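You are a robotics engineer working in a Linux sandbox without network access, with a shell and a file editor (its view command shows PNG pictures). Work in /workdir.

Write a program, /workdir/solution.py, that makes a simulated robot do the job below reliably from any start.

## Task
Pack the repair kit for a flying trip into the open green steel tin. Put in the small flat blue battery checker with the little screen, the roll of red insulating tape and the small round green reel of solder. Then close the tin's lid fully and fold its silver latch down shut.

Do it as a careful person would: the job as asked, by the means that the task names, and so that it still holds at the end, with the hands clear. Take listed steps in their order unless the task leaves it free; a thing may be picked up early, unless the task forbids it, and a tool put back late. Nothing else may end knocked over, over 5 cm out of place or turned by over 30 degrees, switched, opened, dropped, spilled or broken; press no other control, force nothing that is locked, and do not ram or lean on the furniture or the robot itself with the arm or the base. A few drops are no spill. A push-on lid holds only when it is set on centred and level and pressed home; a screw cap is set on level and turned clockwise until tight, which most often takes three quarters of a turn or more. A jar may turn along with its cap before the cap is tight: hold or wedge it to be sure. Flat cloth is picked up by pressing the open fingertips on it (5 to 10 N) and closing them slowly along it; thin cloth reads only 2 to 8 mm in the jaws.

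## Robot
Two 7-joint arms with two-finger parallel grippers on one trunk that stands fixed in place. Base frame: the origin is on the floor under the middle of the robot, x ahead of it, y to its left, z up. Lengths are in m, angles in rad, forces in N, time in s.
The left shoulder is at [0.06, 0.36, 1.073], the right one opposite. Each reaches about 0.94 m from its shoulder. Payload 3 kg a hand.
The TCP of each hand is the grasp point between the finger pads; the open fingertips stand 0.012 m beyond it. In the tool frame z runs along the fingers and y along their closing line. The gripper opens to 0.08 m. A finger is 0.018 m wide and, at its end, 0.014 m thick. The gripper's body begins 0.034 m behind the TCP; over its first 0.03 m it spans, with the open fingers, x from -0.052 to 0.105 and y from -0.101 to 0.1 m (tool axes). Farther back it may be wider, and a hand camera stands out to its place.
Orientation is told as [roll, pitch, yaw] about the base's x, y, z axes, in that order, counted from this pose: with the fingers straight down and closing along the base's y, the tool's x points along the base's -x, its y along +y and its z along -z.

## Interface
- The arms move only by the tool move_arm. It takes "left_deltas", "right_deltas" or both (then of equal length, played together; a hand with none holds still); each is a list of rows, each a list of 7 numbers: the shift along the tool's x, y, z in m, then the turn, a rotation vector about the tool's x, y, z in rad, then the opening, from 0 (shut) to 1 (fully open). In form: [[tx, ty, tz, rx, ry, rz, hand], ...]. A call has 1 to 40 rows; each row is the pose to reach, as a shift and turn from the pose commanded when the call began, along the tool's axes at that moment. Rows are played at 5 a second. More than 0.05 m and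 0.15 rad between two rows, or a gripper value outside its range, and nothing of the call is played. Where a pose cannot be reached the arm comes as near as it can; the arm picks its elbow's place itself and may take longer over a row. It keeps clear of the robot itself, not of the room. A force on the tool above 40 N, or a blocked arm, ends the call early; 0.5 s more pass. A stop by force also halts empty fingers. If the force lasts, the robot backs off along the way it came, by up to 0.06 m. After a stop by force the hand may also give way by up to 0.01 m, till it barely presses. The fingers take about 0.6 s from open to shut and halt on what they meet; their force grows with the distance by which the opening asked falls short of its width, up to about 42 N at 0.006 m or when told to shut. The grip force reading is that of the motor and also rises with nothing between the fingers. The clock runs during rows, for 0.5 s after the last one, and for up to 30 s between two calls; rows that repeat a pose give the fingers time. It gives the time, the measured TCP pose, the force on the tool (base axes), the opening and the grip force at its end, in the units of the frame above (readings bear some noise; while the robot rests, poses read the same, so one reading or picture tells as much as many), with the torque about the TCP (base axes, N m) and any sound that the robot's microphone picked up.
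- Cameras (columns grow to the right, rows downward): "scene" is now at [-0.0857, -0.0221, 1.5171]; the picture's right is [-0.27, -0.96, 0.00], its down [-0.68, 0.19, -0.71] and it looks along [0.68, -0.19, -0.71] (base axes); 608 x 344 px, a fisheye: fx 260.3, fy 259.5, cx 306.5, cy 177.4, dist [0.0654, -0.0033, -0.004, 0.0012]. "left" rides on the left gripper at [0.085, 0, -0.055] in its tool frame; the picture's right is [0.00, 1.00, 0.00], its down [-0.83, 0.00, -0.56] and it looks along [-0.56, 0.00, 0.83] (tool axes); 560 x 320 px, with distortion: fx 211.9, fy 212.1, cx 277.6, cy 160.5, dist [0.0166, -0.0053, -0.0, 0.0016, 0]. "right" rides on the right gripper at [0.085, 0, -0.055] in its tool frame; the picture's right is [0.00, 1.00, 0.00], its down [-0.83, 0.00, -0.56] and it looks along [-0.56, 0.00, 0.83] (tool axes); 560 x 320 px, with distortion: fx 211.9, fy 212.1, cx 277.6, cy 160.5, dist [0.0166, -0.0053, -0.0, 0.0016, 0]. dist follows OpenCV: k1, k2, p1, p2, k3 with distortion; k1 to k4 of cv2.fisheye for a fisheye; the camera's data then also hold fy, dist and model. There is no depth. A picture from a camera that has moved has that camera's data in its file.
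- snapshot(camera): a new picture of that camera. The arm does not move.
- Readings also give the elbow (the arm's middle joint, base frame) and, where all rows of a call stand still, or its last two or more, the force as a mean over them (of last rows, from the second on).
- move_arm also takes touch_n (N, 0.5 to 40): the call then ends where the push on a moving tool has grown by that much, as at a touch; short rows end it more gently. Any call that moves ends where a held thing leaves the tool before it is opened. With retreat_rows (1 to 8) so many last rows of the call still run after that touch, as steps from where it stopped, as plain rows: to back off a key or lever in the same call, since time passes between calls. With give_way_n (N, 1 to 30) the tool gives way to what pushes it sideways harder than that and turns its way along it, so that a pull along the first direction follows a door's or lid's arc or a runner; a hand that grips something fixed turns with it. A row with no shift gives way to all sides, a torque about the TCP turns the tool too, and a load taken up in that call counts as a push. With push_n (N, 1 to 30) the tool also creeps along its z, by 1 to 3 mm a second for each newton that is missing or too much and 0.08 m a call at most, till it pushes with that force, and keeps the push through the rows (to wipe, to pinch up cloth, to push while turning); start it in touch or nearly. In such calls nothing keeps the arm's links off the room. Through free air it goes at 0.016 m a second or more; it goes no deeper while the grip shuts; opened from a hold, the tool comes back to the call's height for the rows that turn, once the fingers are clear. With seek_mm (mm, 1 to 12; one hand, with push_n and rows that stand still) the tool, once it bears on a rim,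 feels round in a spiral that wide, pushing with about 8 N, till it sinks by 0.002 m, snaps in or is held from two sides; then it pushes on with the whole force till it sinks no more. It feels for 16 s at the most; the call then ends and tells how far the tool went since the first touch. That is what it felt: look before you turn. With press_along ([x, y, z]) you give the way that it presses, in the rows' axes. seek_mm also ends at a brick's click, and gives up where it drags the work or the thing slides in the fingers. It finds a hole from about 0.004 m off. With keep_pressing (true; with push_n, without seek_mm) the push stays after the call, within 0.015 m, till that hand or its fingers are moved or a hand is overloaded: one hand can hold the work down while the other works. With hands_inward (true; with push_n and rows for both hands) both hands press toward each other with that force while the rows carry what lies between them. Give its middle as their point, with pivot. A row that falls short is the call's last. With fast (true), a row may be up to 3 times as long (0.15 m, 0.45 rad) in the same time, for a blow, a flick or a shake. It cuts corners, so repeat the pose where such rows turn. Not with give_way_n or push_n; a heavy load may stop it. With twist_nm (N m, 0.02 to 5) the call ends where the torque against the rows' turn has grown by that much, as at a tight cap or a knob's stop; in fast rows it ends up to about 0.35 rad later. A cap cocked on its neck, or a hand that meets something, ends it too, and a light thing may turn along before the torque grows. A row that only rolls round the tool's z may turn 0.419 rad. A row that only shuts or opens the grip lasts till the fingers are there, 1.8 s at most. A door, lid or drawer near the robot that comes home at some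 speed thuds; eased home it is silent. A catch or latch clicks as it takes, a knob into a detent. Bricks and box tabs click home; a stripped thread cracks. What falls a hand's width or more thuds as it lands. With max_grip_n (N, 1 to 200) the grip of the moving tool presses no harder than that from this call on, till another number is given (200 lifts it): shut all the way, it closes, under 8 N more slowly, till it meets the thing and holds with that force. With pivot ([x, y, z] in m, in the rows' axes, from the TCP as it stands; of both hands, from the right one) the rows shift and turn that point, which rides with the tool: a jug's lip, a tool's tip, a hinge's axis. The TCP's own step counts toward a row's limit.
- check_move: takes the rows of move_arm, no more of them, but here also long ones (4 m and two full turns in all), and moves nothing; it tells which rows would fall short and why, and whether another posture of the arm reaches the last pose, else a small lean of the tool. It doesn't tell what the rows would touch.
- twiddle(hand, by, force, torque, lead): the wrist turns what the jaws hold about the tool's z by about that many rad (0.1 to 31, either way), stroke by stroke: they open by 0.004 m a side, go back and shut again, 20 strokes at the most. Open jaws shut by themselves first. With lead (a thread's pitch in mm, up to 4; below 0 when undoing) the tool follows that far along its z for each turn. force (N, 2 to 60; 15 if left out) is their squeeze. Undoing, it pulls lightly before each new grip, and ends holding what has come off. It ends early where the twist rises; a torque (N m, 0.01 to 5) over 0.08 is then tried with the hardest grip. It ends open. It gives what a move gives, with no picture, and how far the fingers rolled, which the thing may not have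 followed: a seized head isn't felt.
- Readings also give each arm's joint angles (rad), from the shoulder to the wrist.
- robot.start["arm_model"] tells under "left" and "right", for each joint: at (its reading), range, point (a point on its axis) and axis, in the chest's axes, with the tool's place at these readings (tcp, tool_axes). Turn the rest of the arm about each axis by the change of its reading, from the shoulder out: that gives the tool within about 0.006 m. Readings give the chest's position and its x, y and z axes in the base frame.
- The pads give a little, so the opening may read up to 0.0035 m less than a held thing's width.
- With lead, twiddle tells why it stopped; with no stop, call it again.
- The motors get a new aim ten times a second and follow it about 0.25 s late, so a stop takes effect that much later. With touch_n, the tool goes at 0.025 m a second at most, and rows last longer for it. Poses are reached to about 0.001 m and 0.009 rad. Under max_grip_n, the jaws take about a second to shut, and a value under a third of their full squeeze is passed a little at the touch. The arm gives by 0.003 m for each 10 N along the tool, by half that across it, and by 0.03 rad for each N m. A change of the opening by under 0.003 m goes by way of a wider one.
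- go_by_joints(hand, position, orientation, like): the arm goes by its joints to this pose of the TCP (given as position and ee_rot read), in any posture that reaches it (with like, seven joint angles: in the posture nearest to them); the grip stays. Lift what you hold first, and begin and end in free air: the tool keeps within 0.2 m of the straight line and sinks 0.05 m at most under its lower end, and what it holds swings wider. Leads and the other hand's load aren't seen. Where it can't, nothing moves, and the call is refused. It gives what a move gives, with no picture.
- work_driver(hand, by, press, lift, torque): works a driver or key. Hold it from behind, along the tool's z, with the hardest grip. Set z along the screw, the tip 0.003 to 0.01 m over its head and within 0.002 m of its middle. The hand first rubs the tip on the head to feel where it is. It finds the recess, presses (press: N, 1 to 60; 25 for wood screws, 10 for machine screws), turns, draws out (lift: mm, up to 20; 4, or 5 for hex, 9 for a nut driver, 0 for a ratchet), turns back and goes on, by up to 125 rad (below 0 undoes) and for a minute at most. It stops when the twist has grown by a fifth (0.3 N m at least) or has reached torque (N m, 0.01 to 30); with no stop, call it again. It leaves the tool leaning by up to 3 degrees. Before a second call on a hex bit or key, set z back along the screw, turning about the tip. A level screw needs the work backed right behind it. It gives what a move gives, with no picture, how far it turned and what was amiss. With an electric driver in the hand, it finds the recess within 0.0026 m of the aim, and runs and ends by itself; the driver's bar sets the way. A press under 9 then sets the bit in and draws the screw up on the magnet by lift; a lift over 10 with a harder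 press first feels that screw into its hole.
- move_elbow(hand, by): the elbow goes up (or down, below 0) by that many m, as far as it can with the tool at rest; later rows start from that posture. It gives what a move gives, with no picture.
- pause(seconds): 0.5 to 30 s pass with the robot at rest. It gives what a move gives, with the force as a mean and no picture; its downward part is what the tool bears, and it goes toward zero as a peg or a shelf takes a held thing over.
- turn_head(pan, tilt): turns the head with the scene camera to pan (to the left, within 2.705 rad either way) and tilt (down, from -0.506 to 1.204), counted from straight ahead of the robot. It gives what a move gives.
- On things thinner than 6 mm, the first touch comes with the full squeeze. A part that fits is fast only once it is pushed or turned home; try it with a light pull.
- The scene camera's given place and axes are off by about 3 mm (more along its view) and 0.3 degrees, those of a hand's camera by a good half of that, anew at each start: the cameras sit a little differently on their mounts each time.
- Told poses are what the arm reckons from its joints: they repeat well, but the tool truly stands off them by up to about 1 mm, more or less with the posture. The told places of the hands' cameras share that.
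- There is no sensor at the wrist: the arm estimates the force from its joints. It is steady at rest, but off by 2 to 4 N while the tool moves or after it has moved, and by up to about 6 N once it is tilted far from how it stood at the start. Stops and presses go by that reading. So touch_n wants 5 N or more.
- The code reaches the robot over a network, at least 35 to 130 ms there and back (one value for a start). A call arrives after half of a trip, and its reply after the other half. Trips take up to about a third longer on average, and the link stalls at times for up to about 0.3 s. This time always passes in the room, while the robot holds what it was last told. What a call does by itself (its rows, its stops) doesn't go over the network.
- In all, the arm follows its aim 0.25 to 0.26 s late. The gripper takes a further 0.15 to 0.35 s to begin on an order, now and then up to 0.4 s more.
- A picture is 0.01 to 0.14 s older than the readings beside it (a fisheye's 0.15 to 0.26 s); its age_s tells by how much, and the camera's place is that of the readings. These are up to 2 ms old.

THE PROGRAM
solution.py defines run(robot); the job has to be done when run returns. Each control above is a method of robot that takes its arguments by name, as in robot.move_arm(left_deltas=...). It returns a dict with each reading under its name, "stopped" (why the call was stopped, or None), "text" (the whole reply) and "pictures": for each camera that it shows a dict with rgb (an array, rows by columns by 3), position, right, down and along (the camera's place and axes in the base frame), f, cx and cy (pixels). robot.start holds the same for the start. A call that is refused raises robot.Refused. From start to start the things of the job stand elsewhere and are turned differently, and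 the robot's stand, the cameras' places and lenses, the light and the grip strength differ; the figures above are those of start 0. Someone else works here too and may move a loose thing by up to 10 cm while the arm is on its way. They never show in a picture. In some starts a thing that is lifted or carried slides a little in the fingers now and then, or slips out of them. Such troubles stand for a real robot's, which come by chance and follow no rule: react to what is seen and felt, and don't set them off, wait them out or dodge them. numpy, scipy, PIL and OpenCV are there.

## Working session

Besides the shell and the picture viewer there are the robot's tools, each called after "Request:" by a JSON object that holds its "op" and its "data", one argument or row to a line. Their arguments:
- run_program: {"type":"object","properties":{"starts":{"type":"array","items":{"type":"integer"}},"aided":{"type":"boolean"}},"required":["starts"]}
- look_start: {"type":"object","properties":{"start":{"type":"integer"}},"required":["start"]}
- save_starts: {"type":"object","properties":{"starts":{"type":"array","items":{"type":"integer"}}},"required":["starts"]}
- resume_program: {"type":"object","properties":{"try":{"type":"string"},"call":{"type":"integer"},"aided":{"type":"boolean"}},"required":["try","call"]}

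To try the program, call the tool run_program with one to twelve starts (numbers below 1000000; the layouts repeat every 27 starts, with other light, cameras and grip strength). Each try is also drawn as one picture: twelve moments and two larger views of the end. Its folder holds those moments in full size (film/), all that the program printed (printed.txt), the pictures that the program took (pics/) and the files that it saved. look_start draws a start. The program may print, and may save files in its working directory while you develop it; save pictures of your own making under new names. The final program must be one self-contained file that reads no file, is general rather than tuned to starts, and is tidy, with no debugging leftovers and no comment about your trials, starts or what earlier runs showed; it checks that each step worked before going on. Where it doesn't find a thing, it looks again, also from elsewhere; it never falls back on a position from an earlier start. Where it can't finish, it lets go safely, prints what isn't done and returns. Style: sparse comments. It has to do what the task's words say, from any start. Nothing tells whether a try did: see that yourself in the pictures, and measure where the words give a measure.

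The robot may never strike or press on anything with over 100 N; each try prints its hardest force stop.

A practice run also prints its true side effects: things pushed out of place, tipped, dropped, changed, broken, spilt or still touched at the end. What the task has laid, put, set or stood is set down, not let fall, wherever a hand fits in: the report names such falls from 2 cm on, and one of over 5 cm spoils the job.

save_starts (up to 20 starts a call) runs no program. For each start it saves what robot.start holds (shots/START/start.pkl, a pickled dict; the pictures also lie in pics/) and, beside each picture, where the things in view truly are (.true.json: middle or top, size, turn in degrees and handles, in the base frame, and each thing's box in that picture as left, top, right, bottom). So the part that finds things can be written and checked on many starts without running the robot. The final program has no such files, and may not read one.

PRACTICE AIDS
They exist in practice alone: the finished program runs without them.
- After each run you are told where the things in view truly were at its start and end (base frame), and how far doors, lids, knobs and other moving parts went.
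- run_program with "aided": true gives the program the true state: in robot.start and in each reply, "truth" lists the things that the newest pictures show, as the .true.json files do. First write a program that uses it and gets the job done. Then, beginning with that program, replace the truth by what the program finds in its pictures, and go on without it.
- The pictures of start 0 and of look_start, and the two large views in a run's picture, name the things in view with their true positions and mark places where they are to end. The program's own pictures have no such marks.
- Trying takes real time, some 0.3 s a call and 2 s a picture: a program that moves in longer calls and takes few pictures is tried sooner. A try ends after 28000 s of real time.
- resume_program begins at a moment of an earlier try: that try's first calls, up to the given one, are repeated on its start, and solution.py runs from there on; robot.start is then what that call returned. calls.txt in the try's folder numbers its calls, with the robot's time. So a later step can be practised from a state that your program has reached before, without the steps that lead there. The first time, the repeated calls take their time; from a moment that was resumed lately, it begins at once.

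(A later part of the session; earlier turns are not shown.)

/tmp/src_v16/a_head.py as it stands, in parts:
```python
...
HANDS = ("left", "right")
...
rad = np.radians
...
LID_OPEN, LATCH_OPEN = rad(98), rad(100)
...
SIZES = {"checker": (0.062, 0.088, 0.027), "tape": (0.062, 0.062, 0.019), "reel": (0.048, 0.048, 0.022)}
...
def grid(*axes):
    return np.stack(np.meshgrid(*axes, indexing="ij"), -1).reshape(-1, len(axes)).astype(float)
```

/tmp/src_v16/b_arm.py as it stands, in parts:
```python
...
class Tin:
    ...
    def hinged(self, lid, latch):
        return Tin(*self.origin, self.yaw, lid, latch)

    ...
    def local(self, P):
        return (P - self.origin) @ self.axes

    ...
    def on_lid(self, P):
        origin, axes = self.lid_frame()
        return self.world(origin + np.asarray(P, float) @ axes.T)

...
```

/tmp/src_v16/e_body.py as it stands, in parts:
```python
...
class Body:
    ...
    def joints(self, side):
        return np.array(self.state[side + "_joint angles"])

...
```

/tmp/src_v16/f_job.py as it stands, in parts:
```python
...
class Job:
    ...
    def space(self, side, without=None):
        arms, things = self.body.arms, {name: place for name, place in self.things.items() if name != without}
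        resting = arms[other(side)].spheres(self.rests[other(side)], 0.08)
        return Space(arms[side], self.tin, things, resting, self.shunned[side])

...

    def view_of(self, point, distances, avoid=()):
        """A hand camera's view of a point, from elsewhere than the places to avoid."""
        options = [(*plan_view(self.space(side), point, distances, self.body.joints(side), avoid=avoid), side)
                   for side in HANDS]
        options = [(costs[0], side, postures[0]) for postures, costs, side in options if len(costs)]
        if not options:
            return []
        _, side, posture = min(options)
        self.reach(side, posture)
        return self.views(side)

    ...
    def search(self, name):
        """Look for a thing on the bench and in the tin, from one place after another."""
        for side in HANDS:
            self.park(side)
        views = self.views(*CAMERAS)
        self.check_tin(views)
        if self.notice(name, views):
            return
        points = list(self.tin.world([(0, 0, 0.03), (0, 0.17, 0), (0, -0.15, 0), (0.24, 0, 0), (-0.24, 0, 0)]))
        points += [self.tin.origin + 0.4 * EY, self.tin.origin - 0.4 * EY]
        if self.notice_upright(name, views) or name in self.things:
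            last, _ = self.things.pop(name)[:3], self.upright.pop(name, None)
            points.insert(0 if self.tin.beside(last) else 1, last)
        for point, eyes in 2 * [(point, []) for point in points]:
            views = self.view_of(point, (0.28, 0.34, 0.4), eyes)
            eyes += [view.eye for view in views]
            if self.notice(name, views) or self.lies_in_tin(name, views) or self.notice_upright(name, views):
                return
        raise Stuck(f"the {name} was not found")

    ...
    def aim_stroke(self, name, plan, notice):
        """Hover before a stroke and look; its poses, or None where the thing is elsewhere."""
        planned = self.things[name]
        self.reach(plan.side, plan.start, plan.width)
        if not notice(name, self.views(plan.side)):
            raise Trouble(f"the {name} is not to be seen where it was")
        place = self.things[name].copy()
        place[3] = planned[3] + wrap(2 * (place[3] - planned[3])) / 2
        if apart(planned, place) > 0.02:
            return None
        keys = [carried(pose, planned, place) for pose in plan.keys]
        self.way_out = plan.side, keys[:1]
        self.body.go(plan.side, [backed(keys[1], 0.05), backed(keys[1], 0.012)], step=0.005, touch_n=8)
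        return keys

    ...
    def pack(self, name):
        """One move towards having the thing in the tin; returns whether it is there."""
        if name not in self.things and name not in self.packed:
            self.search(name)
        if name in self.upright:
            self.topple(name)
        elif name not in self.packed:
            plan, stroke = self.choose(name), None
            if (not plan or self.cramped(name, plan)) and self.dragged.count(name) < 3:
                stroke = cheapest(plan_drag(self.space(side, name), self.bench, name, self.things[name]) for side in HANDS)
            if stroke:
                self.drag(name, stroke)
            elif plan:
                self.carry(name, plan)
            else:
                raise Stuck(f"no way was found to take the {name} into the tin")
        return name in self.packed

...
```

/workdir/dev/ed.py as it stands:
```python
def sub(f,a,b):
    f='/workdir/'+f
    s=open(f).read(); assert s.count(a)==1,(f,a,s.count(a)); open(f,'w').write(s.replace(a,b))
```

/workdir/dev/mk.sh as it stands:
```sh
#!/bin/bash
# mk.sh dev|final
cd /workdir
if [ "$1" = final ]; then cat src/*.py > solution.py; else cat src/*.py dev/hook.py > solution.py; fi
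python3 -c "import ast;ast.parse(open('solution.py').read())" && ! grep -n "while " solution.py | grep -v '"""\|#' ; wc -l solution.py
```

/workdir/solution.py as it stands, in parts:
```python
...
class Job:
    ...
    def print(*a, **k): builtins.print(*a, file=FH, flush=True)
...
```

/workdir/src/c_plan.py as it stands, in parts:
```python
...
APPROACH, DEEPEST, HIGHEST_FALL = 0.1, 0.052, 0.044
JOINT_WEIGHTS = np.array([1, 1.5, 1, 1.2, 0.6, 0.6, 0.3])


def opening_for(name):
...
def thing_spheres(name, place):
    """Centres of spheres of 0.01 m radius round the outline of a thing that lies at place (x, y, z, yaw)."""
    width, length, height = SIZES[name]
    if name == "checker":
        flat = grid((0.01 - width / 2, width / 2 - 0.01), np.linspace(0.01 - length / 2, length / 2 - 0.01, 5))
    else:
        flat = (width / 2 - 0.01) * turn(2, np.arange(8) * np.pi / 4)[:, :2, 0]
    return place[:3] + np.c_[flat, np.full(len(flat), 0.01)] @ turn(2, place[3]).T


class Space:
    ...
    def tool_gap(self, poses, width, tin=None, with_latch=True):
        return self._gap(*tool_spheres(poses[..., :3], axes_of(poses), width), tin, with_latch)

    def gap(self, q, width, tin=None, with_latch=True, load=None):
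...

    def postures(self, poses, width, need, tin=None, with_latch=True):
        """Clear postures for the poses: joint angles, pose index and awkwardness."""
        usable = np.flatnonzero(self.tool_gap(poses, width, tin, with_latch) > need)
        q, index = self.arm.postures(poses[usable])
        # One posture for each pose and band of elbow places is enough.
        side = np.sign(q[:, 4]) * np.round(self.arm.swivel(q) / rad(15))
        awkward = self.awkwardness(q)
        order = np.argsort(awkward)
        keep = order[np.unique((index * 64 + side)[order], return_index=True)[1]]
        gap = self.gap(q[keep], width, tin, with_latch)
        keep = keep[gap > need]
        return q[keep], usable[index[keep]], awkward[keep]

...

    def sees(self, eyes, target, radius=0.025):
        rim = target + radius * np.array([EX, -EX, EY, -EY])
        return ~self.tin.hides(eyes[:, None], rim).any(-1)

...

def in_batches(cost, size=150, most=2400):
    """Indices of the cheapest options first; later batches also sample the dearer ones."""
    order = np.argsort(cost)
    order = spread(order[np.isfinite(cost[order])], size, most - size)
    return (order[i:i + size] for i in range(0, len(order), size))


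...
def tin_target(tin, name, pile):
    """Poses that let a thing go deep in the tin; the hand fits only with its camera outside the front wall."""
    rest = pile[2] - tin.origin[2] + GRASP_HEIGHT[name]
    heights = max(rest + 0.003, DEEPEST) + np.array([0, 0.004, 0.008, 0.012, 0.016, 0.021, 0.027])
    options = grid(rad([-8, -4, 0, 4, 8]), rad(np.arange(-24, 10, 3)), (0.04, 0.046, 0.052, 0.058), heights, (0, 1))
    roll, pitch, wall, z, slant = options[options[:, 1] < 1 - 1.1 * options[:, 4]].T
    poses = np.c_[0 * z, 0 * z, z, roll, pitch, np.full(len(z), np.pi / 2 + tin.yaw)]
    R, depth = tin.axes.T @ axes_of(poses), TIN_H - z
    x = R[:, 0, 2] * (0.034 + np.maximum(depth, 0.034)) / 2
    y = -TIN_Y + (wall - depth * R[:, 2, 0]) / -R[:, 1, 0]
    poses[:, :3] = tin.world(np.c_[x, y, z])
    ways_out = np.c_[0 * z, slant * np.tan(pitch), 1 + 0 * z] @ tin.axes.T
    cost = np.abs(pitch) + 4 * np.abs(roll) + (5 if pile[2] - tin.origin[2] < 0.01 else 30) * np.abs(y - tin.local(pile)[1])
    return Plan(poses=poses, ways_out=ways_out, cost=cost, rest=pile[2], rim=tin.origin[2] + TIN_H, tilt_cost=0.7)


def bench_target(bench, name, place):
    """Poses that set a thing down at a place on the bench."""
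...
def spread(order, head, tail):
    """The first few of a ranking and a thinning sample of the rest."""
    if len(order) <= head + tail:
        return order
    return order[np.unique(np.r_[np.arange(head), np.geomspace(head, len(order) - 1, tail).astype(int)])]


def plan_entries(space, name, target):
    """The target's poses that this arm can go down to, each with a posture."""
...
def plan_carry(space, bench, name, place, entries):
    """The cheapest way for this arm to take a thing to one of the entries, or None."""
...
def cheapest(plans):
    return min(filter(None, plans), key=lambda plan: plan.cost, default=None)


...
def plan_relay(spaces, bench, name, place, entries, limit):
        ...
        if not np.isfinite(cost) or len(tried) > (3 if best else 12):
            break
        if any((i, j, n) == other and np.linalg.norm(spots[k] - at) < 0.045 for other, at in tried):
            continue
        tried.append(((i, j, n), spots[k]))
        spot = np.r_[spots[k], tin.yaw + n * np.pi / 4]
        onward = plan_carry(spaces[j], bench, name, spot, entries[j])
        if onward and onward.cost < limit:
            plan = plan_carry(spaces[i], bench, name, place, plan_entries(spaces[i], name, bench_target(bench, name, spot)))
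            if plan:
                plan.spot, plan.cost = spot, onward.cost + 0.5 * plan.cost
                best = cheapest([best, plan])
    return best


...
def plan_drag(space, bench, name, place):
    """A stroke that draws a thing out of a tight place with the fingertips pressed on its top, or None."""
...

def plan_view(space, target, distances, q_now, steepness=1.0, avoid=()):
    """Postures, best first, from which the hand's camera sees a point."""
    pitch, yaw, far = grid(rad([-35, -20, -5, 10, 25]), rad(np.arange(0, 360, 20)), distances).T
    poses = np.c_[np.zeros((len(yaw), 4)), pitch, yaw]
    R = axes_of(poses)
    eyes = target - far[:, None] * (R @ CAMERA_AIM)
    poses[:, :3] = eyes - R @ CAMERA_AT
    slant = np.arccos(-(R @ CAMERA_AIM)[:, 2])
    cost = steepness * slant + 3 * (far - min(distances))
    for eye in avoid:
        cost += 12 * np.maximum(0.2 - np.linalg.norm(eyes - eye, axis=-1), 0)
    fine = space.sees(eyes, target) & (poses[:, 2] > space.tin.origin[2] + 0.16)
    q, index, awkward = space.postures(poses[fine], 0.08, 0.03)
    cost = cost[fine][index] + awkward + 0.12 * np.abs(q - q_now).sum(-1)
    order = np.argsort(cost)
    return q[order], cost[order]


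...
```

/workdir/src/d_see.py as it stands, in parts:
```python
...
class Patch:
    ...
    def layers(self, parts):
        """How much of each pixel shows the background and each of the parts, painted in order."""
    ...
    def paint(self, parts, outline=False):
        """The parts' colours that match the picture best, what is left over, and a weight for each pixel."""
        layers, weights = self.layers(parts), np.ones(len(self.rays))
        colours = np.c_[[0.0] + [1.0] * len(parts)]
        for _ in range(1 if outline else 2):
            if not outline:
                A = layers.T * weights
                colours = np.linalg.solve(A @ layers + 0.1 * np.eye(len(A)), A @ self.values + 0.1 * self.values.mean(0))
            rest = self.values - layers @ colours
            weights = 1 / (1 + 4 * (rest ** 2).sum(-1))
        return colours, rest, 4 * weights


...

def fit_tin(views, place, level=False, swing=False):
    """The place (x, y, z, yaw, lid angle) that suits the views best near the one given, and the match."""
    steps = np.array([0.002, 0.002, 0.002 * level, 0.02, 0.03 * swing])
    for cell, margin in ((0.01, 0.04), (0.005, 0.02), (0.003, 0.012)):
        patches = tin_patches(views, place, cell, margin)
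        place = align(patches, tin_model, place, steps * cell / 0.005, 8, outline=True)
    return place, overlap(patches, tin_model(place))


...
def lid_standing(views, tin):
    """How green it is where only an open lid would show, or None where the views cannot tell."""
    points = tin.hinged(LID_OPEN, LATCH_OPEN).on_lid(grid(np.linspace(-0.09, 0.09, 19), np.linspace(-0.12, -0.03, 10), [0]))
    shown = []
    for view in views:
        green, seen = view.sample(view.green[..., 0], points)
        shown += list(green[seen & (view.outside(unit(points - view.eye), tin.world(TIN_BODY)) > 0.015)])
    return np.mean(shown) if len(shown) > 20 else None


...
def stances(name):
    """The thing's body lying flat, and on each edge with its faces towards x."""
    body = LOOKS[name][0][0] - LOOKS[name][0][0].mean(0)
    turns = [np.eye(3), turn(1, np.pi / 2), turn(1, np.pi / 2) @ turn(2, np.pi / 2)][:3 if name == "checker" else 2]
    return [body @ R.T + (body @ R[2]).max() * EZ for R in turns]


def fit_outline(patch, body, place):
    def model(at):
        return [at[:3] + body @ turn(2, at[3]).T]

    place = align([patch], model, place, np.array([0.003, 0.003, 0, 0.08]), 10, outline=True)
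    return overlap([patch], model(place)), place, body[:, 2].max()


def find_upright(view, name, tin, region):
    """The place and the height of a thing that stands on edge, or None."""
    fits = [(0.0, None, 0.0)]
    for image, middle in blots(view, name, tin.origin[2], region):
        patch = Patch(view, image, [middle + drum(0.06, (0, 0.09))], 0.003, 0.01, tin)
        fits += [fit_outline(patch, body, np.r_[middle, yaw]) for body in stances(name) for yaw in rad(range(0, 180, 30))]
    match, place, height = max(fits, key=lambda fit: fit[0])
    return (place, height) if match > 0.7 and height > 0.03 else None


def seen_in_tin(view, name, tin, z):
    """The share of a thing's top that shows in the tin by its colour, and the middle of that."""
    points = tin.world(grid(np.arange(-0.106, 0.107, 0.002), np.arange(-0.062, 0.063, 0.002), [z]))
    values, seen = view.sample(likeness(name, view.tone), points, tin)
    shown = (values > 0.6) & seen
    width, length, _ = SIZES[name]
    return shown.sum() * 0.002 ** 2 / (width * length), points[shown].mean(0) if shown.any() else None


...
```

```bash
cd /workdir && dev/mk.sh final; awk 'length>120{print FILENAME": "FNR": "length}' src/*.py; python3 -m pyflakes solution.py 2>&1 | head; python3 - <<'E'
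import ast,re,collections
src=open('solution.py').read(); t=ast.parse(src)
names=[]
for n in ast.walk(t):
    if isinstance(n,(ast.FunctionDef,ast.ClassDef)): names.append(n.name)
for n in t.body:
    if isinstance(n,ast.Assign):
        names+= [x.id for tg in n.targets for x in ast.walk(tg) if isinstance(x,ast.Name)]
for n in names:
    if len(re.findall(r'\b'+n+r'\b',src))<2: print('unused',n)
# keyword defaults never passed
for n in ast.walk(t):
    if isinstance(n,ast.FunctionDef):
        a=n.args.args; d=n.args.defaults
        for k,arg in enumerate(a[len(a)-len(d):]):
            pos=len(a)-len(d)+k-(1 if a and a[0].arg=='self' else 0)
            used=False
            for c in ast.walk(t):
                if isinstance(c,ast.Call):
                    nm=c.func.attr if isinstance(c.func,ast.Attribute) else getattr(c.func,'id',None)
                    if nm==n.name and (len(c.args)>pos or any(k.arg==arg.arg for k in c.keywords) or any(isinstance(x,ast.Starred) for x in c.args)): used=True
            if not used and n.name!='__init__': print('default never overridden',n.name,arg.arg)
        loc={x.id for x in ast.walk(n) if isinstance(x,ast.Name) and isinstance(x.ctx,ast.Store)}|{x.arg for x in a}
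        rd={x.id for x in ast.walk(n) if isinstance(x,ast.Name) and isinstance(x.ctx,ast.Load)}
        for v in loc-rd-{'_','self'}: print('unused local',n.name,v)
E
```

```text
443:            while chain[-1] != 1:
1832 solution.py
src/c_plan.py: 188: 124
src/c_plan.py: 326: 124
src/d_see.py: 147: 121
src/d_see.py: 259: 124
src/d_see.py: 384: 122
src/f_job.py: 362: 123
python3.13: No module named pyflakes
unused local thing_spheres height
default never overridden in_batches size
default never overridden in_batches most
default never overridden plan_view steepness
default never overridden fit_tin swing
default never overridden postures tin
default never overridden sees radius
```

```bash
cd /workdir && python3 - <<'E'
exec(open('dev/ed.py').read())
C,D,F='src/c_plan.py','src/d_see.py','src/f_job.py'
sub(C,'    width, length, height = SIZES[name]\n    if name == "checker":\n        flat','    width, length, _ = SIZES[name]\n    if name == "checker":\n        flat')
sub(C,'def in_batches(cost, size=150, most=2400):','def in_batches(cost):')
sub(C,'''    order = spread(order[np.isfinite(cost[order])], size, most - size)
    return (order[i:i + size] for i in range(0, len(order), size))''','''    order = spread(order[np.isfinite(cost[order])], BATCH, 15 * BATCH)
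    return (order[i:i + BATCH] for i in range(0, len(order), BATCH))''')
sub(C,'JOINT_WEIGHTS = np.array([1, 1.5, 1, 1.2, 0.6, 0.6, 0.3])\n','JOINT_WEIGHTS = np.array([1, 1.5, 1, 1.2, 0.6, 0.6, 0.3])\nBATCH = 150\n')
sub(C,'q_now, steepness=1.0, avoid=()):','q_now, avoid):')
sub(C,'cost = steepness * slant + 3','cost = slant + 3')
sub(F,'self.body.joints(side), avoid=avoid), side)\n                   for side in HANDS]','self.body.joints(side), avoid), side) for side in HANDS]')
sub(F,'def view_of(self, point, distances, avoid=()):','def view_of(self, point, avoid):')
sub(F,'point, distances, self.body','point, self.body')
sub(F,'self.view_of(point, (0.28, 0.34, 0.4), eyes)','self.view_of(point, eyes)')
sub(C,'def plan_view(space, target, distances, q_now','def plan_view(space, target, q_now')
sub(C,'rad(np.arange(0, 360, 20)), distances).T','rad(np.arange(0, 360, 20)), (0.28, 0.34, 0.4)).T')
sub(C,'3 * (far - min(distances))','3 * (far - far.min())')
sub(D,'def fit_tin(views, place, level=False, swing=False):','def fit_tin(views, place, level=False):')
sub(D,'0.02, 0.03 * swing])','0.02, 0])')
sub(C,'def postures(self, poses, width, need, tin=None, with_latch=True):','def postures(self, poses, width, need, with_latch=True):')
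sub(C,'self.tool_gap(poses, width, tin, with_latch) > need','self.tool_gap(poses, width, with_latch=with_latch) > need')
sub(C,'gap = self.gap(q[keep], width, tin, with_latch)\n        keep = keep[gap > need]','keep = keep[self.gap(q[keep], width, with_latch=with_latch) > need]')
sub(C,'''    def sees(self, eyes, target, radius=0.025):
        rim = target + radius * np''','''    def sees(self, eyes, target):
        rim = target + 0.025 * np''')
sub(C,'''    cost = np.abs(pitch) + 4 * np.abs(roll) + (5 if pile[2] - tin.origin[2] < 0.01 else 30) * np.abs(y - tin.local(pile)[1])
''','''    _, pile_y, pile_z = tin.local(pile)
    cost = np.abs(pitch) + 4 * np.abs(roll) + (5 if pile_z < 0.01 else 30) * np.abs(y - pile_y)
''')
sub(C,'''            plan = plan_carry(spaces[i], bench, name, place, plan_entries(spaces[i], name, bench_target(bench, name, spot)))
''','''            landings = plan_entries(spaces[i], name, bench_target(bench, name, spot))
            plan = plan_carry(spaces[i], bench, name, place, landings)
''')
sub(D,'''                A = layers.T * weights
                colours = np.linalg.solve(A @ layers + 0.1 * np.eye(len(A)), A @ self.values + 0.1 * self.values.mean(0))
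''','''                A, mean = layers.T * weights, self.values.mean(0)
                colours = np.linalg.solve(A @ layers + 0.1 * np.eye(len(A)), A @ self.values + 0.1 * mean)
''')
sub(D,'''    points = tin.hinged(LID_OPEN, LATCH_OPEN).on_lid(grid(np.linspace(-0.09, 0.09, 19), np.linspace(-0.12, -0.03, 10), [0]))
    shown = []
''','''    upper_part = grid(np.linspace(-0.09, 0.09, 19), np.linspace(-0.12, -0.03, 10), [0])
    points, shown = tin.hinged(LID_OPEN, LATCH_OPEN).on_lid(upper_part), []
''')
sub(D,'''        fits += [fit_outline(patch, body, np.r_[middle, yaw]) for body in stances(name) for yaw in rad(range(0, 180, 30))]
''','''        for body, yaw in itertools.product(stances(name), rad(np.arange(0, 180, 30))):
            fits.append(fit_outline(patch, body, np.r_[middle, yaw]))
''')
sub(F,'''                stroke = cheapest(plan_drag(self.space(side, name), self.bench, name, self.things[name]) for side in HANDS)
''','''                place = self.things[name]
                stroke = cheapest(plan_drag(self.space(side, name), self.bench, name, place) for side in HANDS)
''')
E
dev/mk.sh dev; awk 'length>120{print FILENAME": "FNR": "length}' src/*.py; grep -n "view_of\|plan_view" src/*.py; OMP_NUM_THREADS=1 timeout 200 python3 dev/offline.py 8 17 20 24
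```

```text
443:            while chain[-1] != 1:
1935 solution.py
src/c_plan.py:383:def plan_view(space, target, q_now, avoid):
src/f_job.py:83:    def view_of(self, point, avoid):
src/f_job.py:85:        options = [(*plan_view(self.space(side), point, self.body.joints(side), avoid), side) for side in HANDS]
src/f_job.py:191:            views = self.view_of(point, eyes)
start 8 yaw -34
   checker  left c=7.6 fall=38/35 g_p=0 rel=[-8.  0.] hops=3 zmax=1.31 xmin=0.70 -> relay  left c=6.8 fall=2/2 g_p=-10 rel=[ -0. -10.] hops=1 zmax=1.08 xmin=0.71 [ 0.71  0.18  0.9  -1.38] 7.7s
   checker  right c=6.2 fall=30/19 g_p=-20 rel=[0. 0.] hops=4 zmax=1.24 xmin=0.67 9.8s
   tape     right c=1.9 fall=16/16 g_p=0 rel=[0. 0.] hops=2 zmax=1.09 xmin=0.73 2.8s
   reel     right c=1.0 fall=3/3 g_p=0 rel=[0. 0.] hops=2 zmax=1.08 xmin=0.73 2.9s
start 17 yaw 87
   checker  left c=5.6 fall=26/1 g_p=30 rel=[  0. -18.] hops=2 zmax=1.14 xmin=0.63 3.1s
   tape     none -> relay  right c=5.0 fall=2/2 g_p=0 rel=[0. 0.] hops=1 zmax=1.08 xmin=0.65 [ 0.65 -0.11  0.9   1.52] 10.5s
   tape     left c=4.6 fall=28/22 g_p=0 rel=[  0. -18.] hops=2 zmax=1.11 xmin=0.63 11.6s
   reel     left c=2.8 fall=3/3 g_p=-20 rel=[  0. -18.] hops=2 zmax=1.10 xmin=0.63 3.0s
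start 20 yaw 128
   checker  left c=6.9 fall=32/6 g_p=30 rel=[  4. -18.] hops=2 zmax=1.12 xmin=0.70 2.5s
   tape     left c=7.1 fall=33/33 g_p=-20 rel=[  0. -21.] hops=4 zmax=1.30 xmin=0.63 1.7s
   reel     none -> relay  right c=4.2 fall=2/2 g_p=30 rel=[ 0. 30.] hops=2 zmax=1.24 xmin=0.65 [0.65 0.27 0.9  2.23] 9.9s
   reel     left c=2.6 fall=12/7 g_p=0 rel=[  0. -21.] hops=2 zmax=1.11 xmin=0.65 11.0s
start 24 yaw 155
   checker  left c=4.0 fall=22/10 g_p=-20 rel=[0. 0.] hops=2 zmax=1.11 xmin=0.71 2.6s
   tape     left c=4.2 fall=16/11 g_p=-20 rel=[ 0. -6.] hops=4 zmax=1.32 xmin=0.61 1.9s
   reel     none -> relay  right c=2.7 fall=2/2 g_p=-10 rel=[  0. -10.] hops=2 zmax=1.32 xmin=0.63 [0.63 0.2  0.9  2.71] 10.0s
   reel     left c=1.4 fall=3/1 g_p=0 rel=[ 0. -9.] hops=2 zmax=1.11 xmin=0.63 11.0s
```

Request:
{"op": "run_program", "data": {
  "starts": [216,217,218,219,220,221,223,224,228,233,236,240]
}}

```text
start 216: the program ran to its end; ended at 187 s after 99 calls; force stops 0; side effects: none; picture: runs/022_start216/film.png
truly, at the start (base frame, m): pack checker middle [0.683, 0.366, 0.913], turned -125.0 degrees; steel battery tin middle [0.66, 0.138, 0.967], turned 6.0 degrees; insulating tape middle [0.638, -0.229, 0.909], turned -160.0 degrees; solder reel middle [0.786, -0.368, 0.911], turned -122.0 degrees; battery tin lid middle [0.652, 0.217, 1.104], turned to 98.0 degrees (shut 0.0, open 98.0); battery tin latch middle [0.649, 0.24, 1.191], turned to 100.0 degrees (shut 0.0, open 100.0)
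truly, at the end (base frame, m): steel battery tin middle [0.661, 0.138, 0.967], turned 6.0 degrees; battery tin lid middle [0.661, 0.139, 1.038], turned to -0.0 degrees (shut 0.0, open 98.0); battery tin latch middle [0.668, 0.069, 1.011], turned to 0.1 degrees (shut 0.0, open 100.0)
truly, parts that move: battery tin lid turns from 0 (shut) to 98 (open) degrees: 98 at the start, -0 to 98 on the way, -0 at the end; battery tin latch turns from 0 (shut) to 100 (open) degrees: 100 at the start, 0.1 to 100 on the way, 0.1 at the end; case clip turns from 0 (shut) to 90 (open) degrees: -0 at the start, -0 to -0 on the way, -0 at the end; kitchen scale tare button slides from 0 (shut) to 2 (open) mm: -0 at the start, -0 to -0 on the way, -0 at the end; second drone motor turns from 0 (shut) to 360 (open) degrees: -0 at the start, -0 to -0 on the way, -0 at the end; second drone motor turns from 0 (shut) to 360 (open) degrees: -0 at the start, -0 to -0 on the way, -0 at the end; second drone motor turns from 0 (shut) to 360 (open) degrees: -0 at the start, -0 to -0 on the way, -0 at the end; second drone motor turns from 0 (shut) to 360 (open) degrees: -0 at the start, -0 to -0 on the way, -0 at the end
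The kit is packed and the tin is latched.

start 217: the program ran to its end; ended at 213 s after 106 calls; force stops 0; side effects: none; picture: runs/022_start217/film.png
truly, at the start (base frame, m): pack checker middle [0.637, 0.18, 0.913], turned 104.0 degrees; steel battery tin middle [0.608, -0.055, 0.967], turned -94.0 degrees; insulating tape middle [0.566, -0.406, 0.909], turned -21.0 degrees; solder reel middle [0.614, -0.32, 0.911], turned 92.0 degrees; battery tin lid middle [0.688, -0.06, 1.104], turned to 98.0 degrees (shut 0.0, open 98.0); battery tin latch middle [0.71, -0.062, 1.191], turned to 100.0 degrees (shut 0.0, open 100.0)
truly, at the end (base frame, m): steel battery tin middle [0.607, -0.054, 0.967], turned -94.0 degrees; battery tin lid middle [0.608, -0.054, 1.038], turned to -0.0 degrees (shut 0.0, open 98.0); battery tin latch middle [0.538, -0.049, 1.011], turned to 0.1 degrees (shut 0.0, open 100.0)
truly, parts that move: battery tin lid turns from 0 (shut) to 98 (open) degrees: 98 at the start, -0 to 98 on the way, -0 at the end; battery tin latch turns from 0 (shut) to 100 (open) degrees: 100 at the start, 0.1 to 100 on the way, 0.1 at the end; second drone motor turns from 0 (shut) to 360 (open) degrees: -0 at the start, -0 to -0 on the way, -0 at the end; second drone motor turns from 0 (shut) to 360 (open) degrees: -0 at the start, -0 to -0 on the way, -0 at the end; case clip turns from 0 (shut) to 90 (open) degrees: -0 at the start, -0 to -0 on the way, -0 at the end; second drone motor turns from 0 (shut) to 360 (open) degrees: -0 at the start, -0 to -0 on the way, -0 at the end; kitchen scale tare button slides from 0 (shut) to 2 (open) mm: -0 at the start, -0 to -0 on the way, -0 at the end; second drone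 motor turns from 0 (shut) to 360 (open) degrees: -0 at the start, -0 to -0 on the way, -0 at the end
Trouble: the right hand was stopped (stopped in row 6 (right hand): the held thing left the tool; the commanded pose is now the measured one).
The kit is packed and the tin is latched.

start 218: the program ran to its end; ended at 216 s after 110 calls; force stops 0; side effects: pack checker was let fall 2 cm into its place; picture: runs/022_start218/film.png
truly, at the start (base frame, m): pack checker middle [0.662, 0.306, 0.913], turned 172.0 degrees; steel battery tin middle [0.66, -0.042, 0.967], turned 11.0 degrees; insulating tape middle [0.563, -0.214, 0.909], turned 107.0 degrees; solder reel middle [0.59, -0.305, 0.911], turned -30.0 degrees; battery tin lid middle [0.645, 0.036, 1.104], turned to 98.0 degrees (shut 0.0, open 98.0); battery tin latch middle [0.641, 0.059, 1.191], turned to 100.0 degrees (shut 0.0, open 100.0)
truly, at the end (base frame, m): pack checker middle [0.661, -0.05, 0.917], turned 12.0 degrees; steel battery tin middle [0.659, -0.043, 0.967], turned 11.0 degrees; battery tin lid middle [0.659, -0.042, 1.038], turned to -0.0 degrees (shut 0.0, open 98.0); battery tin latch middle [0.672, -0.111, 1.011], turned to 0.1 degrees (shut 0.0, open 100.0)
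truly, parts that move: battery tin lid turns from 0 (shut) to 98 (open) degrees: 98 at the start, -0 to 98 on the way, -0 at the end; battery tin latch turns from 0 (shut) to 100 (open) degrees: 100 at the start, 0.1 to 100 on the way, 0.1 at the end; case clip turns from 0 (shut) to 90 (open) degrees: -0 at the start, -0 to -0 on the way, -0 at the end; kitchen scale tare button slides from 0 (shut) to 2 (open) mm: -0 at the start, -0 to -0 on the way, -0 at the end; second drone motor turns from 0 (shut) to 360 (open) degrees: -0 at the start, -0 to -0 on the way, -0 at the end; second drone motor turns from 0 (shut) to 360 (open) degrees: -0 at the start, -0 to -0 on the way, -0 at the end; second drone motor turns from 0 (shut) to 360 (open) degrees: -0 at the start, -0 to -0 on the way, -0 at the end
Trouble: the left arm was stopped (stopped (left hand): the held thing left the tool; the commanded pose is now the measured one).
The kit is packed and the tin is latched.

start 219: the program ran to its end; ended at 177 s after 92 calls; force stops 0; side effects: pack checker was let fall 2 cm into its place; picture: runs/022_start219/film.png
truly, at the start (base frame, m): pack checker middle [0.796, 0.316, 0.913], turned -114.0 degrees; steel battery tin middle [0.727, 0.165, 0.967], turned 1.0 degrees; insulating tape middle [0.613, -0.009, 0.909], turned 174.0 degrees; solder reel middle [0.723, -0.023, 0.911], turned 61.0 degrees; battery tin lid middle [0.725, 0.245, 1.104], turned to 98.0 degrees (shut 0.0, open 98.0); battery tin latch middle [0.725, 0.267, 1.191], turned to 100.0 degrees (shut 0.0, open 100.0)
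truly, at the end (base frame, m): steel battery tin middle [0.727, 0.165, 0.967], turned 0.0 degrees; battery tin lid middle [0.727, 0.166, 1.038], turned to -0.0 degrees (shut 0.0, open 98.0); battery tin latch middle [0.727, 0.096, 1.011], turned to 0.1 degrees (shut 0.0, open 100.0)
truly, parts that move: battery tin lid turns from 0 (shut) to 98 (open) degrees: 98 at the start, -0 to 98 on the way, -0 at the end; battery tin latch turns from 0 (shut) to 100 (open) degrees: 100 at the start, 0.1 to 100 on the way, 0.1 at the end; case clip turns from 0 (shut) to 90 (open) degrees: -0 at the start, -0 to -0 on the way, -0 at the end; kitchen scale tare button slides from 0 (shut) to 2 (open) mm: -0 at the start, -0 to -0 on the way, -0 at the end; heat-shrink case lid turns from 0 (shut) to 100 (open) degrees: -0 at the start, -0 to -0 on the way, -0 at the end; second drone motor turns from 0 (shut) to 360 (open) degrees: -0 at the start, -0 to -0 on the way, -0 at the end; second drone motor turns from 0 (shut) to 360 (open) degrees: -0 at the start, -0 to -0 on the way, -0 at the end; second drone motor turns from 0 (shut) to 360 (open) degrees: -0 at the start, -0 to -0 on the way, -0 at the end
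The kit is packed and the tin is latched.

start 220: the program ran to its end; ended at 212 s after 109 calls; force stops 0; side effects: none; picture: runs/022_start220/film.png
truly, at the start (base frame, m): pack checker middle [0.639, 0.355, 0.913], turned 22.0 degrees; steel battery tin middle [0.667, -0.039, 0.967], turned -77.0 degrees; insulating tape middle [0.694, -0.412, 0.909], turned 44.0 degrees; solder reel middle [0.781, -0.291, 0.911], turned -74.0 degrees; battery tin lid middle [0.745, -0.021, 1.104], turned to 98.0 degrees (shut 0.0, open 98.0); battery tin latch middle [0.767, -0.016, 1.191], turned to 100.0 degrees (shut 0.0, open 100.0)
truly, at the end (base frame, m): steel battery tin middle [0.667, -0.041, 0.967], turned -77.0 degrees; battery tin lid middle [0.668, -0.041, 1.038], turned to -0.0 degrees (shut 0.0, open 98.0); battery tin latch middle [0.6, -0.056, 1.011], turned to 0.1 degrees (shut 0.0, open 100.0)
truly, parts that move: battery tin lid turns from 0 (shut) to 98 (open) degrees: 98 at the start, -0 to 98 on the way, -0 at the end; battery tin latch turns from 0 (shut) to 100 (open) degrees: 100 at the start, 0.1 to 100 on the way, 0.1 at the end; case clip turns from 0 (shut) to 90 (open) degrees: -0 at the start, -0 to -0 on the way, -0 at the end; key ring turns from -5 (shut) to 150 (open) degrees: -0.5 at the start, -0.5 to -0.5 on the way, -0.5 at the end; second drone motor turns from 0 (shut) to 360 (open) degrees: -0 at the start, -0 to -0 on the way, -0 at the end; second drone motor turns from 0 (shut) to 360 (open) degrees: -0 at the start, -0 to -0 on the way, -0 at the end; second drone motor turns from 0 (shut) to 360 (open) degrees: -0 at the start, -0 to -0 on the way, -0 at the end; second drone motor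 turns from 0 (shut) to 360 (open) degrees: -0 at the start, -0 to -0 on the way, -0 at the end
Trouble: the right hand was stopped (stopped in row 6 (right hand): the held thing left the tool; the commanded pose is now the measured one).
The kit is packed and the tin is latched.

start 221: the program ran to its end; ended at 183 s after 95 calls; force stops 0; side effects: none; picture: runs/022_start221/film.png
truly, at the start (base frame, m): pack checker middle [0.732, 0.336, 0.913], turned -37.0 degrees; steel battery tin middle [0.749, 0.037, 0.967], turned -69.0 degrees; insulating tape middle [0.721, -0.441, 0.909], turned -39.0 degrees; solder reel middle [0.845, -0.176, 0.911], turned 113.0 degrees; battery tin lid middle [0.824, 0.065, 1.104], turned to 98.0 degrees (shut 0.0, open 98.0); battery tin latch middle [0.845, 0.073, 1.191], turned to 100.0 degrees (shut 0.0, open 100.0)
truly, at the end (base frame, m): steel battery tin middle [0.749, 0.035, 0.967], turned -68.0 degrees; battery tin lid middle [0.75, 0.035, 1.038], turned to -0.0 degrees (shut 0.0, open 98.0); battery tin latch middle [0.685, 0.009, 1.011], turned to -0.0 degrees (shut 0.0, open 100.0)
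truly, parts that move: battery tin lid turns from 0 (shut) to 98 (open) degrees: 98 at the start, -0 to 98 on the way, -0 at the end; battery tin latch turns from 0 (shut) to 100 (open) degrees: 100 at the start, -0 to 100 on the way, -0 at the end; case clip turns from 0 (shut) to 90 (open) degrees: -0 at the start, -0 to -0 on the way, -0 at the end; kitchen scale tare button slides from 0 (shut) to 2 (open) mm: -0 at the start, -0 to -0 on the way, -0 at the end; key ring turns from -5 (shut) to 150 (open) degrees: -0.5 at the start, -0.5 to -0.5 on the way, -0.5 at the end; second drone motor turns from 0 (shut) to 360 (open) degrees: -0 at the start, -0 to -0 on the way, -0 at the end; second drone motor turns from 0 (shut) to 360 (open) degrees: -0 at the start, -0 to -0 on the way, -0 at the end; second drone motor turns from 0 (shut) to 360 (open) degrees: -0 at the start, -0 to -0 on the way, -0 at the end
The kit is packed and the tin is latched.

start 223: the program ran to its end; ended at 347 s after 205 calls; force stops 0; side effects: checker on the floor; insulating tape was let fall 3 cm into its place; picture: runs/022_start223/film.png
truly, at the start (base frame, m): pack checker middle [0.741, 0.358, 0.913], turned 73.0 degrees; steel battery tin middle [0.669, 0.006, 0.967], turned -173.0 degrees; insulating tape middle [0.705, -0.375, 0.909], turned 20.0 degrees; solder reel middle [0.615, -0.203, 0.911], turned -58.0 degrees; battery tin lid middle [0.678, -0.073, 1.104], turned to 98.0 degrees (shut 0.0, open 98.0); battery tin latch middle [0.681, -0.096, 1.191], turned to 100.0 degrees (shut 0.0, open 100.0)
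truly, at the end (base frame, m): steel battery tin middle [0.669, 0.006, 0.967], turned -173.0 degrees; solder reel middle [0.665, 0.023, 0.934], turned -71.0 degrees; battery tin lid middle [0.678, -0.073, 1.104], turned to 98.0 degrees (shut 0.0, open 98.0); battery tin latch middle [0.681, -0.096, 1.191], turned to 100.0 degrees (shut 0.0, open 100.0)
truly, parts that move: battery tin lid turns from 0 (shut) to 98 (open) degrees: 98 at the start, 98 to 98 on the way, 98 at the end; battery tin latch turns from 0 (shut) to 100 (open) degrees: 100 at the start, 100 to 100 on the way, 100 at the end; case clip turns from 0 (shut) to 90 (open) degrees: -0 at the start, -0 to -0 on the way, -0 at the end; key ring turns from -5 (shut) to 150 (open) degrees: -0.5 at the start, -0.5 to -0.5 on the way, -0.5 at the end; kitchen scale tare button slides from 0 (shut) to 2 (open) mm: -0 at the start, -0 to -0 on the way, -0 at the end; second drone motor turns from 0 (shut) to 360 (open) degrees: -0 at the start, -0 to -0 on the way, -0 at the end; second drone motor turns from 0 (shut) to 360 (open) degrees: -0 at the start, -0 to -0 on the way, -0 at the end; second drone motor turns from 0 (shut) to 360 (open) degrees: -0 at the start, -0 to -0 on the way, -0 at the end
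Trouble: the left arm was stopped (stopped (left hand): the held thing left the tool; the commanded pose is now the measured one).
Stuck: the checker was not found.
Stuck: the checker was not found.
Not done: the checker is not in the tin; the lid is not shut; the latch is not folded shut.

start 224: the program ran to its end; ended at 186 s after 108 calls; force stops 0; side effects: none; picture: runs/022_start224/film.png
truly, at the start (base frame, m): pack checker middle [0.793, 0.369, 0.913], turned 87.0 degrees; steel battery tin middle [0.738, -0.051, 0.967], turned -34.0 degrees; insulating tape middle [0.764, -0.428, 0.909], turned -178.0 degrees; solder reel middle [0.763, -0.211, 0.911], turned 102.0 degrees; battery tin lid middle [0.783, 0.016, 1.104], turned to 98.0 degrees (shut 0.0, open 98.0); battery tin latch middle [0.795, 0.034, 1.191], turned to 100.0 degrees (shut 0.0, open 100.0)
truly, at the end (base frame, m): pack checker middle [0.756, -0.059, 0.917], turned 139.0 degrees; steel battery tin middle [0.734, -0.049, 0.967], turned -35.0 degrees; solder reel middle [0.72, -0.053, 0.938], turned 92.0 degrees; battery tin lid middle [0.735, -0.049, 1.038], turned to -0.0 degrees (shut 0.0, open 98.0); battery tin latch middle [0.695, -0.106, 1.011], turned to 0.1 degrees (shut 0.0, open 100.0)
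truly, parts that move: battery tin lid turns from 0 (shut) to 98 (open) degrees: 98 at the start, -0 to 98 on the way, -0 at the end; battery tin latch turns from 0 (shut) to 100 (open) degrees: 100 at the start, 0.1 to 100 on the way, 0.1 at the end; case clip turns from 0 (shut) to 90 (open) degrees: -0 at the start, -0 to -0 on the way, -0 at the end; key ring turns from -5 (shut) to 150 (open) degrees: -0.5 at the start, -0.5 to -0.5 on the way, -0.5 at the end; kitchen scale tare button slides from 0 (shut) to 2 (open) mm: -0 at the start, -0 to -0 on the way, -0 at the end; second drone motor turns from 0 (shut) to 360 (open) degrees: -0 at the start, -0 to -0 on the way, -0 at the end; second drone motor turns from 0 (shut) to 360 (open) degrees: -0 at the start, -0 to -0 on the way, -0 at the end; second drone motor turns from 0 (shut) to 360 (open) degrees: -0 at the start, -0 to -0 on the way, -0 at the end
Trouble: the checker slipped out over the tin.
Trouble: the reel is not to be seen where it was.
The kit is packed and the tin is latched.

start 228: the program ran to its end; ended at 223 s after 106 calls; force stops 0; side effects: none; picture: runs/022_start228/film.png
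truly, at the start (base frame, m): pack checker middle [0.616, 0.32, 0.913], turned 102.0 degrees; steel battery tin middle [0.616, 0.074, 0.967], turned -135.0 degrees; insulating tape middle [0.737, -0.444, 0.909], turned -177.0 degrees; solder reel middle [0.728, -0.319, 0.911], turned 65.0 degrees; battery tin lid middle [0.673, 0.018, 1.104], turned to 98.0 degrees (shut 0.0, open 98.0); battery tin latch middle [0.689, 0.002, 1.191], turned to 100.0 degrees (shut 0.0, open 100.0)
truly, at the end (base frame, m): steel battery tin middle [0.614, 0.076, 0.967], turned -135.0 degrees; battery tin lid middle [0.615, 0.075, 1.038], turned to -0.0 degrees (shut 0.0, open 98.0); battery tin latch middle [0.565, 0.124, 1.011], turned to 0.1 degrees (shut 0.0, open 100.0)
truly, parts that move: battery tin lid turns from 0 (shut) to 98 (open) degrees: 98 at the start, -0 to 98 on the way, -0 at the end; battery tin latch turns from 0 (shut) to 100 (open) degrees: 100 at the start, 0.1 to 100 on the way, 0.1 at the end; case clip turns from 0 (shut) to 90 (open) degrees: -0 at the start, -0 to -0 on the way, -0 at the end; kitchen scale tare button slides from 0 (shut) to 2 (open) mm: -0 at the start, -0 to -0 on the way, -0 at the end; key ring turns from -5 (shut) to 150 (open) degrees: -0.5 at the start, -0.5 to -0.5 on the way, -0.5 at the end; second drone motor turns from 0 (shut) to 360 (open) degrees: -0 at the start, -0 to -0 on the way, -0 at the end; second drone motor turns from 0 (shut) to 360 (open) degrees: -0 at the start, -0 to -0 on the way, -0 at the end; second drone motor turns from 0 (shut) to 360 (open) degrees: -0 at the start, -0 to -0 on the way, -0 at the end
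The kit is packed and the tin is latched.

start 233: the program ran to its end; ended at 386 s after 187 calls; force stops 0; side effects: checker on the floor; picture: runs/022_start233/film.png
truly, at the start (base frame, m): pack checker middle [0.624, 0.367, 0.913], turned 94.0 degrees; steel battery tin middle [0.632, 0.113, 0.967], turned 87.0 degrees; insulating tape middle [0.764, -0.322, 0.909], turned 90.0 degrees; solder reel middle [0.772, -0.113, 0.911], turned -107.0 degrees; battery tin lid middle [0.552, 0.116, 1.104], turned to 98.0 degrees (shut 0.0, open 98.0); battery tin latch middle [0.53, 0.118, 1.191], turned to 100.0 degrees (shut 0.0, open 100.0)
truly, at the end (base frame, m): steel battery tin middle [0.632, 0.113, 0.967], turned 87.0 degrees; insulating tape middle [0.764, -0.322, 0.909], turned 90.0 degrees; solder reel middle [0.736, -0.197, 0.911], turned -103.0 degrees; battery tin lid middle [0.552, 0.116, 1.104], turned to 98.0 degrees (shut 0.0, open 98.0); battery tin latch middle [0.53, 0.118, 1.191], turned to 100.0 degrees (shut 0.0, open 100.0)
truly, parts that move: battery tin lid turns from 0 (shut) to 98 (open) degrees: 98 at the start, 98 to 98 on the way, 98 at the end; battery tin latch turns from 0 (shut) to 100 (open) degrees: 100 at the start, 100 to 100 on the way, 100 at the end; case clip turns from 0 (shut) to 90 (open) degrees: -0 at the start, -0 to -0 on the way, -0 at the end; key ring turns from -5 (shut) to 150 (open) degrees: -0.5 at the start, -0.5 to -0.5 on the way, -0.5 at the end; second drone motor turns from 0 (shut) to 360 (open) degrees: -0 at the start, -0 to -0 on the way, -0 at the end; second drone motor turns from 0 (shut) to 360 (open) degrees: -0 at the start, -0 to -0 on the way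, -0 at the end; second drone motor turns from 0 (shut) to 360 (open) degrees: -0 at the start, -0 to -0 on the way, -0 at the end; second drone motor turns from 0 (shut) to 360 (open) degrees: -0 at the start, -0 to -0 on the way, -0 at the end
Trouble: the left arm was stopped (stopped (left hand): the held thing left the tool; the commanded pose is now the measured one).
Stuck: the checker was not found.
Stuck: neither hand gets the tape deep enough into the tin.
Trouble: the fingertips missed the reel.
Stuck: no way was found to take the reel into the tin.
Stuck: the checker was not found.
Stuck: neither hand gets the tape deep enough into the tin.
Stuck: no way was found to take the reel into the tin.
Not done: the checker is not in the tin; the tape is not in the tin; the reel is not in the tin; the lid is not shut; the latch is not folded shut.

start 236: the program ran to its end; ended at 380 s after 180 calls; force stops 0; side effects: pack checker was let fall 3 cm into its place; picture: runs/022_start236/film.png
truly, at the start (base frame, m): pack checker middle [0.734, 0.376, 0.913], turned -177.0 degrees; steel battery tin middle [0.703, 0.019, 0.967], turned 128.0 degrees; insulating tape middle [0.675, -0.242, 0.909], turned -71.0 degrees; solder reel middle [0.738, -0.341, 0.911], turned -27.0 degrees; battery tin lid middle [0.64, -0.03, 1.104], turned to 98.0 degrees (shut 0.0, open 98.0); battery tin latch middle [0.622, -0.044, 1.191], turned to 100.0 degrees (shut 0.0, open 100.0)
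truly, at the end (base frame, m): steel battery tin middle [0.703, 0.02, 0.967], turned 127.0 degrees; battery tin lid middle [0.702, 0.019, 1.038], turned to -0.0 degrees (shut 0.0, open 98.0); battery tin latch middle [0.758, 0.061, 1.011], turned to 0.1 degrees (shut 0.0, open 100.0)
truly, parts that move: battery tin lid turns from 0 (shut) to 98 (open) degrees: 98 at the start, -0 to 98 on the way, -0 at the end; battery tin latch turns from 0 (shut) to 100 (open) degrees: 100 at the start, 0.1 to 100 on the way, 0.1 at the end; case clip turns from 0 (shut) to 90 (open) degrees: -0 at the start, -0 to -0 on the way, -0 at the end; kitchen scale tare button slides from 0 (shut) to 2 (open) mm: -0 at the start, -0 to -0 on the way, -0 at the end; heat-shrink case lid turns from 0 (shut) to 100 (open) degrees: -0 at the start, -0 to -0 on the way, -0 at the end; key ring turns from -5 (shut) to 150 (open) degrees: -0.5 at the start, -0.5 to -0.5 on the way, -0.5 at the end; second drone motor turns from 0 (shut) to 360 (open) degrees: -0 at the start, -0 to -0 on the way, -0 at the end; second drone motor turns from 0 (shut) to 360 (open) degrees: -0 at the start, -0 to -0 on the way, -0 at the end
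Trouble: the left hand was stopped (stopped in row 6 (left hand): the held thing left the tool; the commanded pose is now the measured one).
Trouble: the left hand was stopped (stopped in row 6 (left hand): the held thing left the tool; the commanded pose is now the measured one).
Trouble: the right hand was stopped (stopped in row 6 (right hand): the held thing left the tool; the commanded pose is now the measured one).
The kit is packed and the tin is latched.

start 240: the program ran to its end; ended at 244 s after 120 calls; force stops 0; side effects: none; picture: runs/022_start240/film.png
truly, at the start (base frame, m): pack checker middle [0.663, 0.216, 0.913], turned 99.0 degrees; steel battery tin middle [0.707, 0.03, 0.967], turned 155.0 degrees; insulating tape middle [0.641, -0.253, 0.909], turned -167.0 degrees; solder reel middle [0.673, -0.454, 0.911], turned 83.0 degrees; battery tin lid middle [0.673, -0.042, 1.104], turned to 98.0 degrees (shut 0.0, open 98.0); battery tin latch middle [0.663, -0.063, 1.191], turned to 100.0 degrees (shut 0.0, open 100.0)
truly, at the end (base frame, m): steel battery tin middle [0.713, 0.028, 0.967], turned 154.0 degrees; battery tin lid middle [0.712, 0.027, 1.038], turned to -0.0 degrees (shut 0.0, open 98.0); battery tin latch middle [0.742, 0.09, 1.011], turned to 0.1 degrees (shut 0.0, open 100.0)
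truly, parts that move: battery tin lid turns from 0 (shut) to 98 (open) degrees: 98 at the start, -0 to 98 on the way, -0 at the end; battery tin latch turns from 0 (shut) to 100 (open) degrees: 100 at the start, 0.1 to 100 on the way, 0.1 at the end; case clip turns from 0 (shut) to 90 (open) degrees: -0 at the start, -0 to -0 on the way, -0 at the end; second drone motor turns from 0 (shut) to 360 (open) degrees: -0 at the start, -0 to -0 on the way, -0 at the end; second drone motor turns from 0 (shut) to 360 (open) degrees: -0 at the start, -0 to -0 on the way, -0 at the end; second drone motor turns from 0 (shut) to 360 (open) degrees: -0 at the start, -0 to -0 on the way, -0 at the end; second drone motor turns from 0 (shut) to 360 (open) degrees: -0 at the start, -0 to -0 on the way, -0 at the end; second drone motor turns from 0 (shut) to 360 (open) degrees: -0 at the start, -0 to -0 on the way, -0 at the end
The kit is packed and the tin is latched.
```

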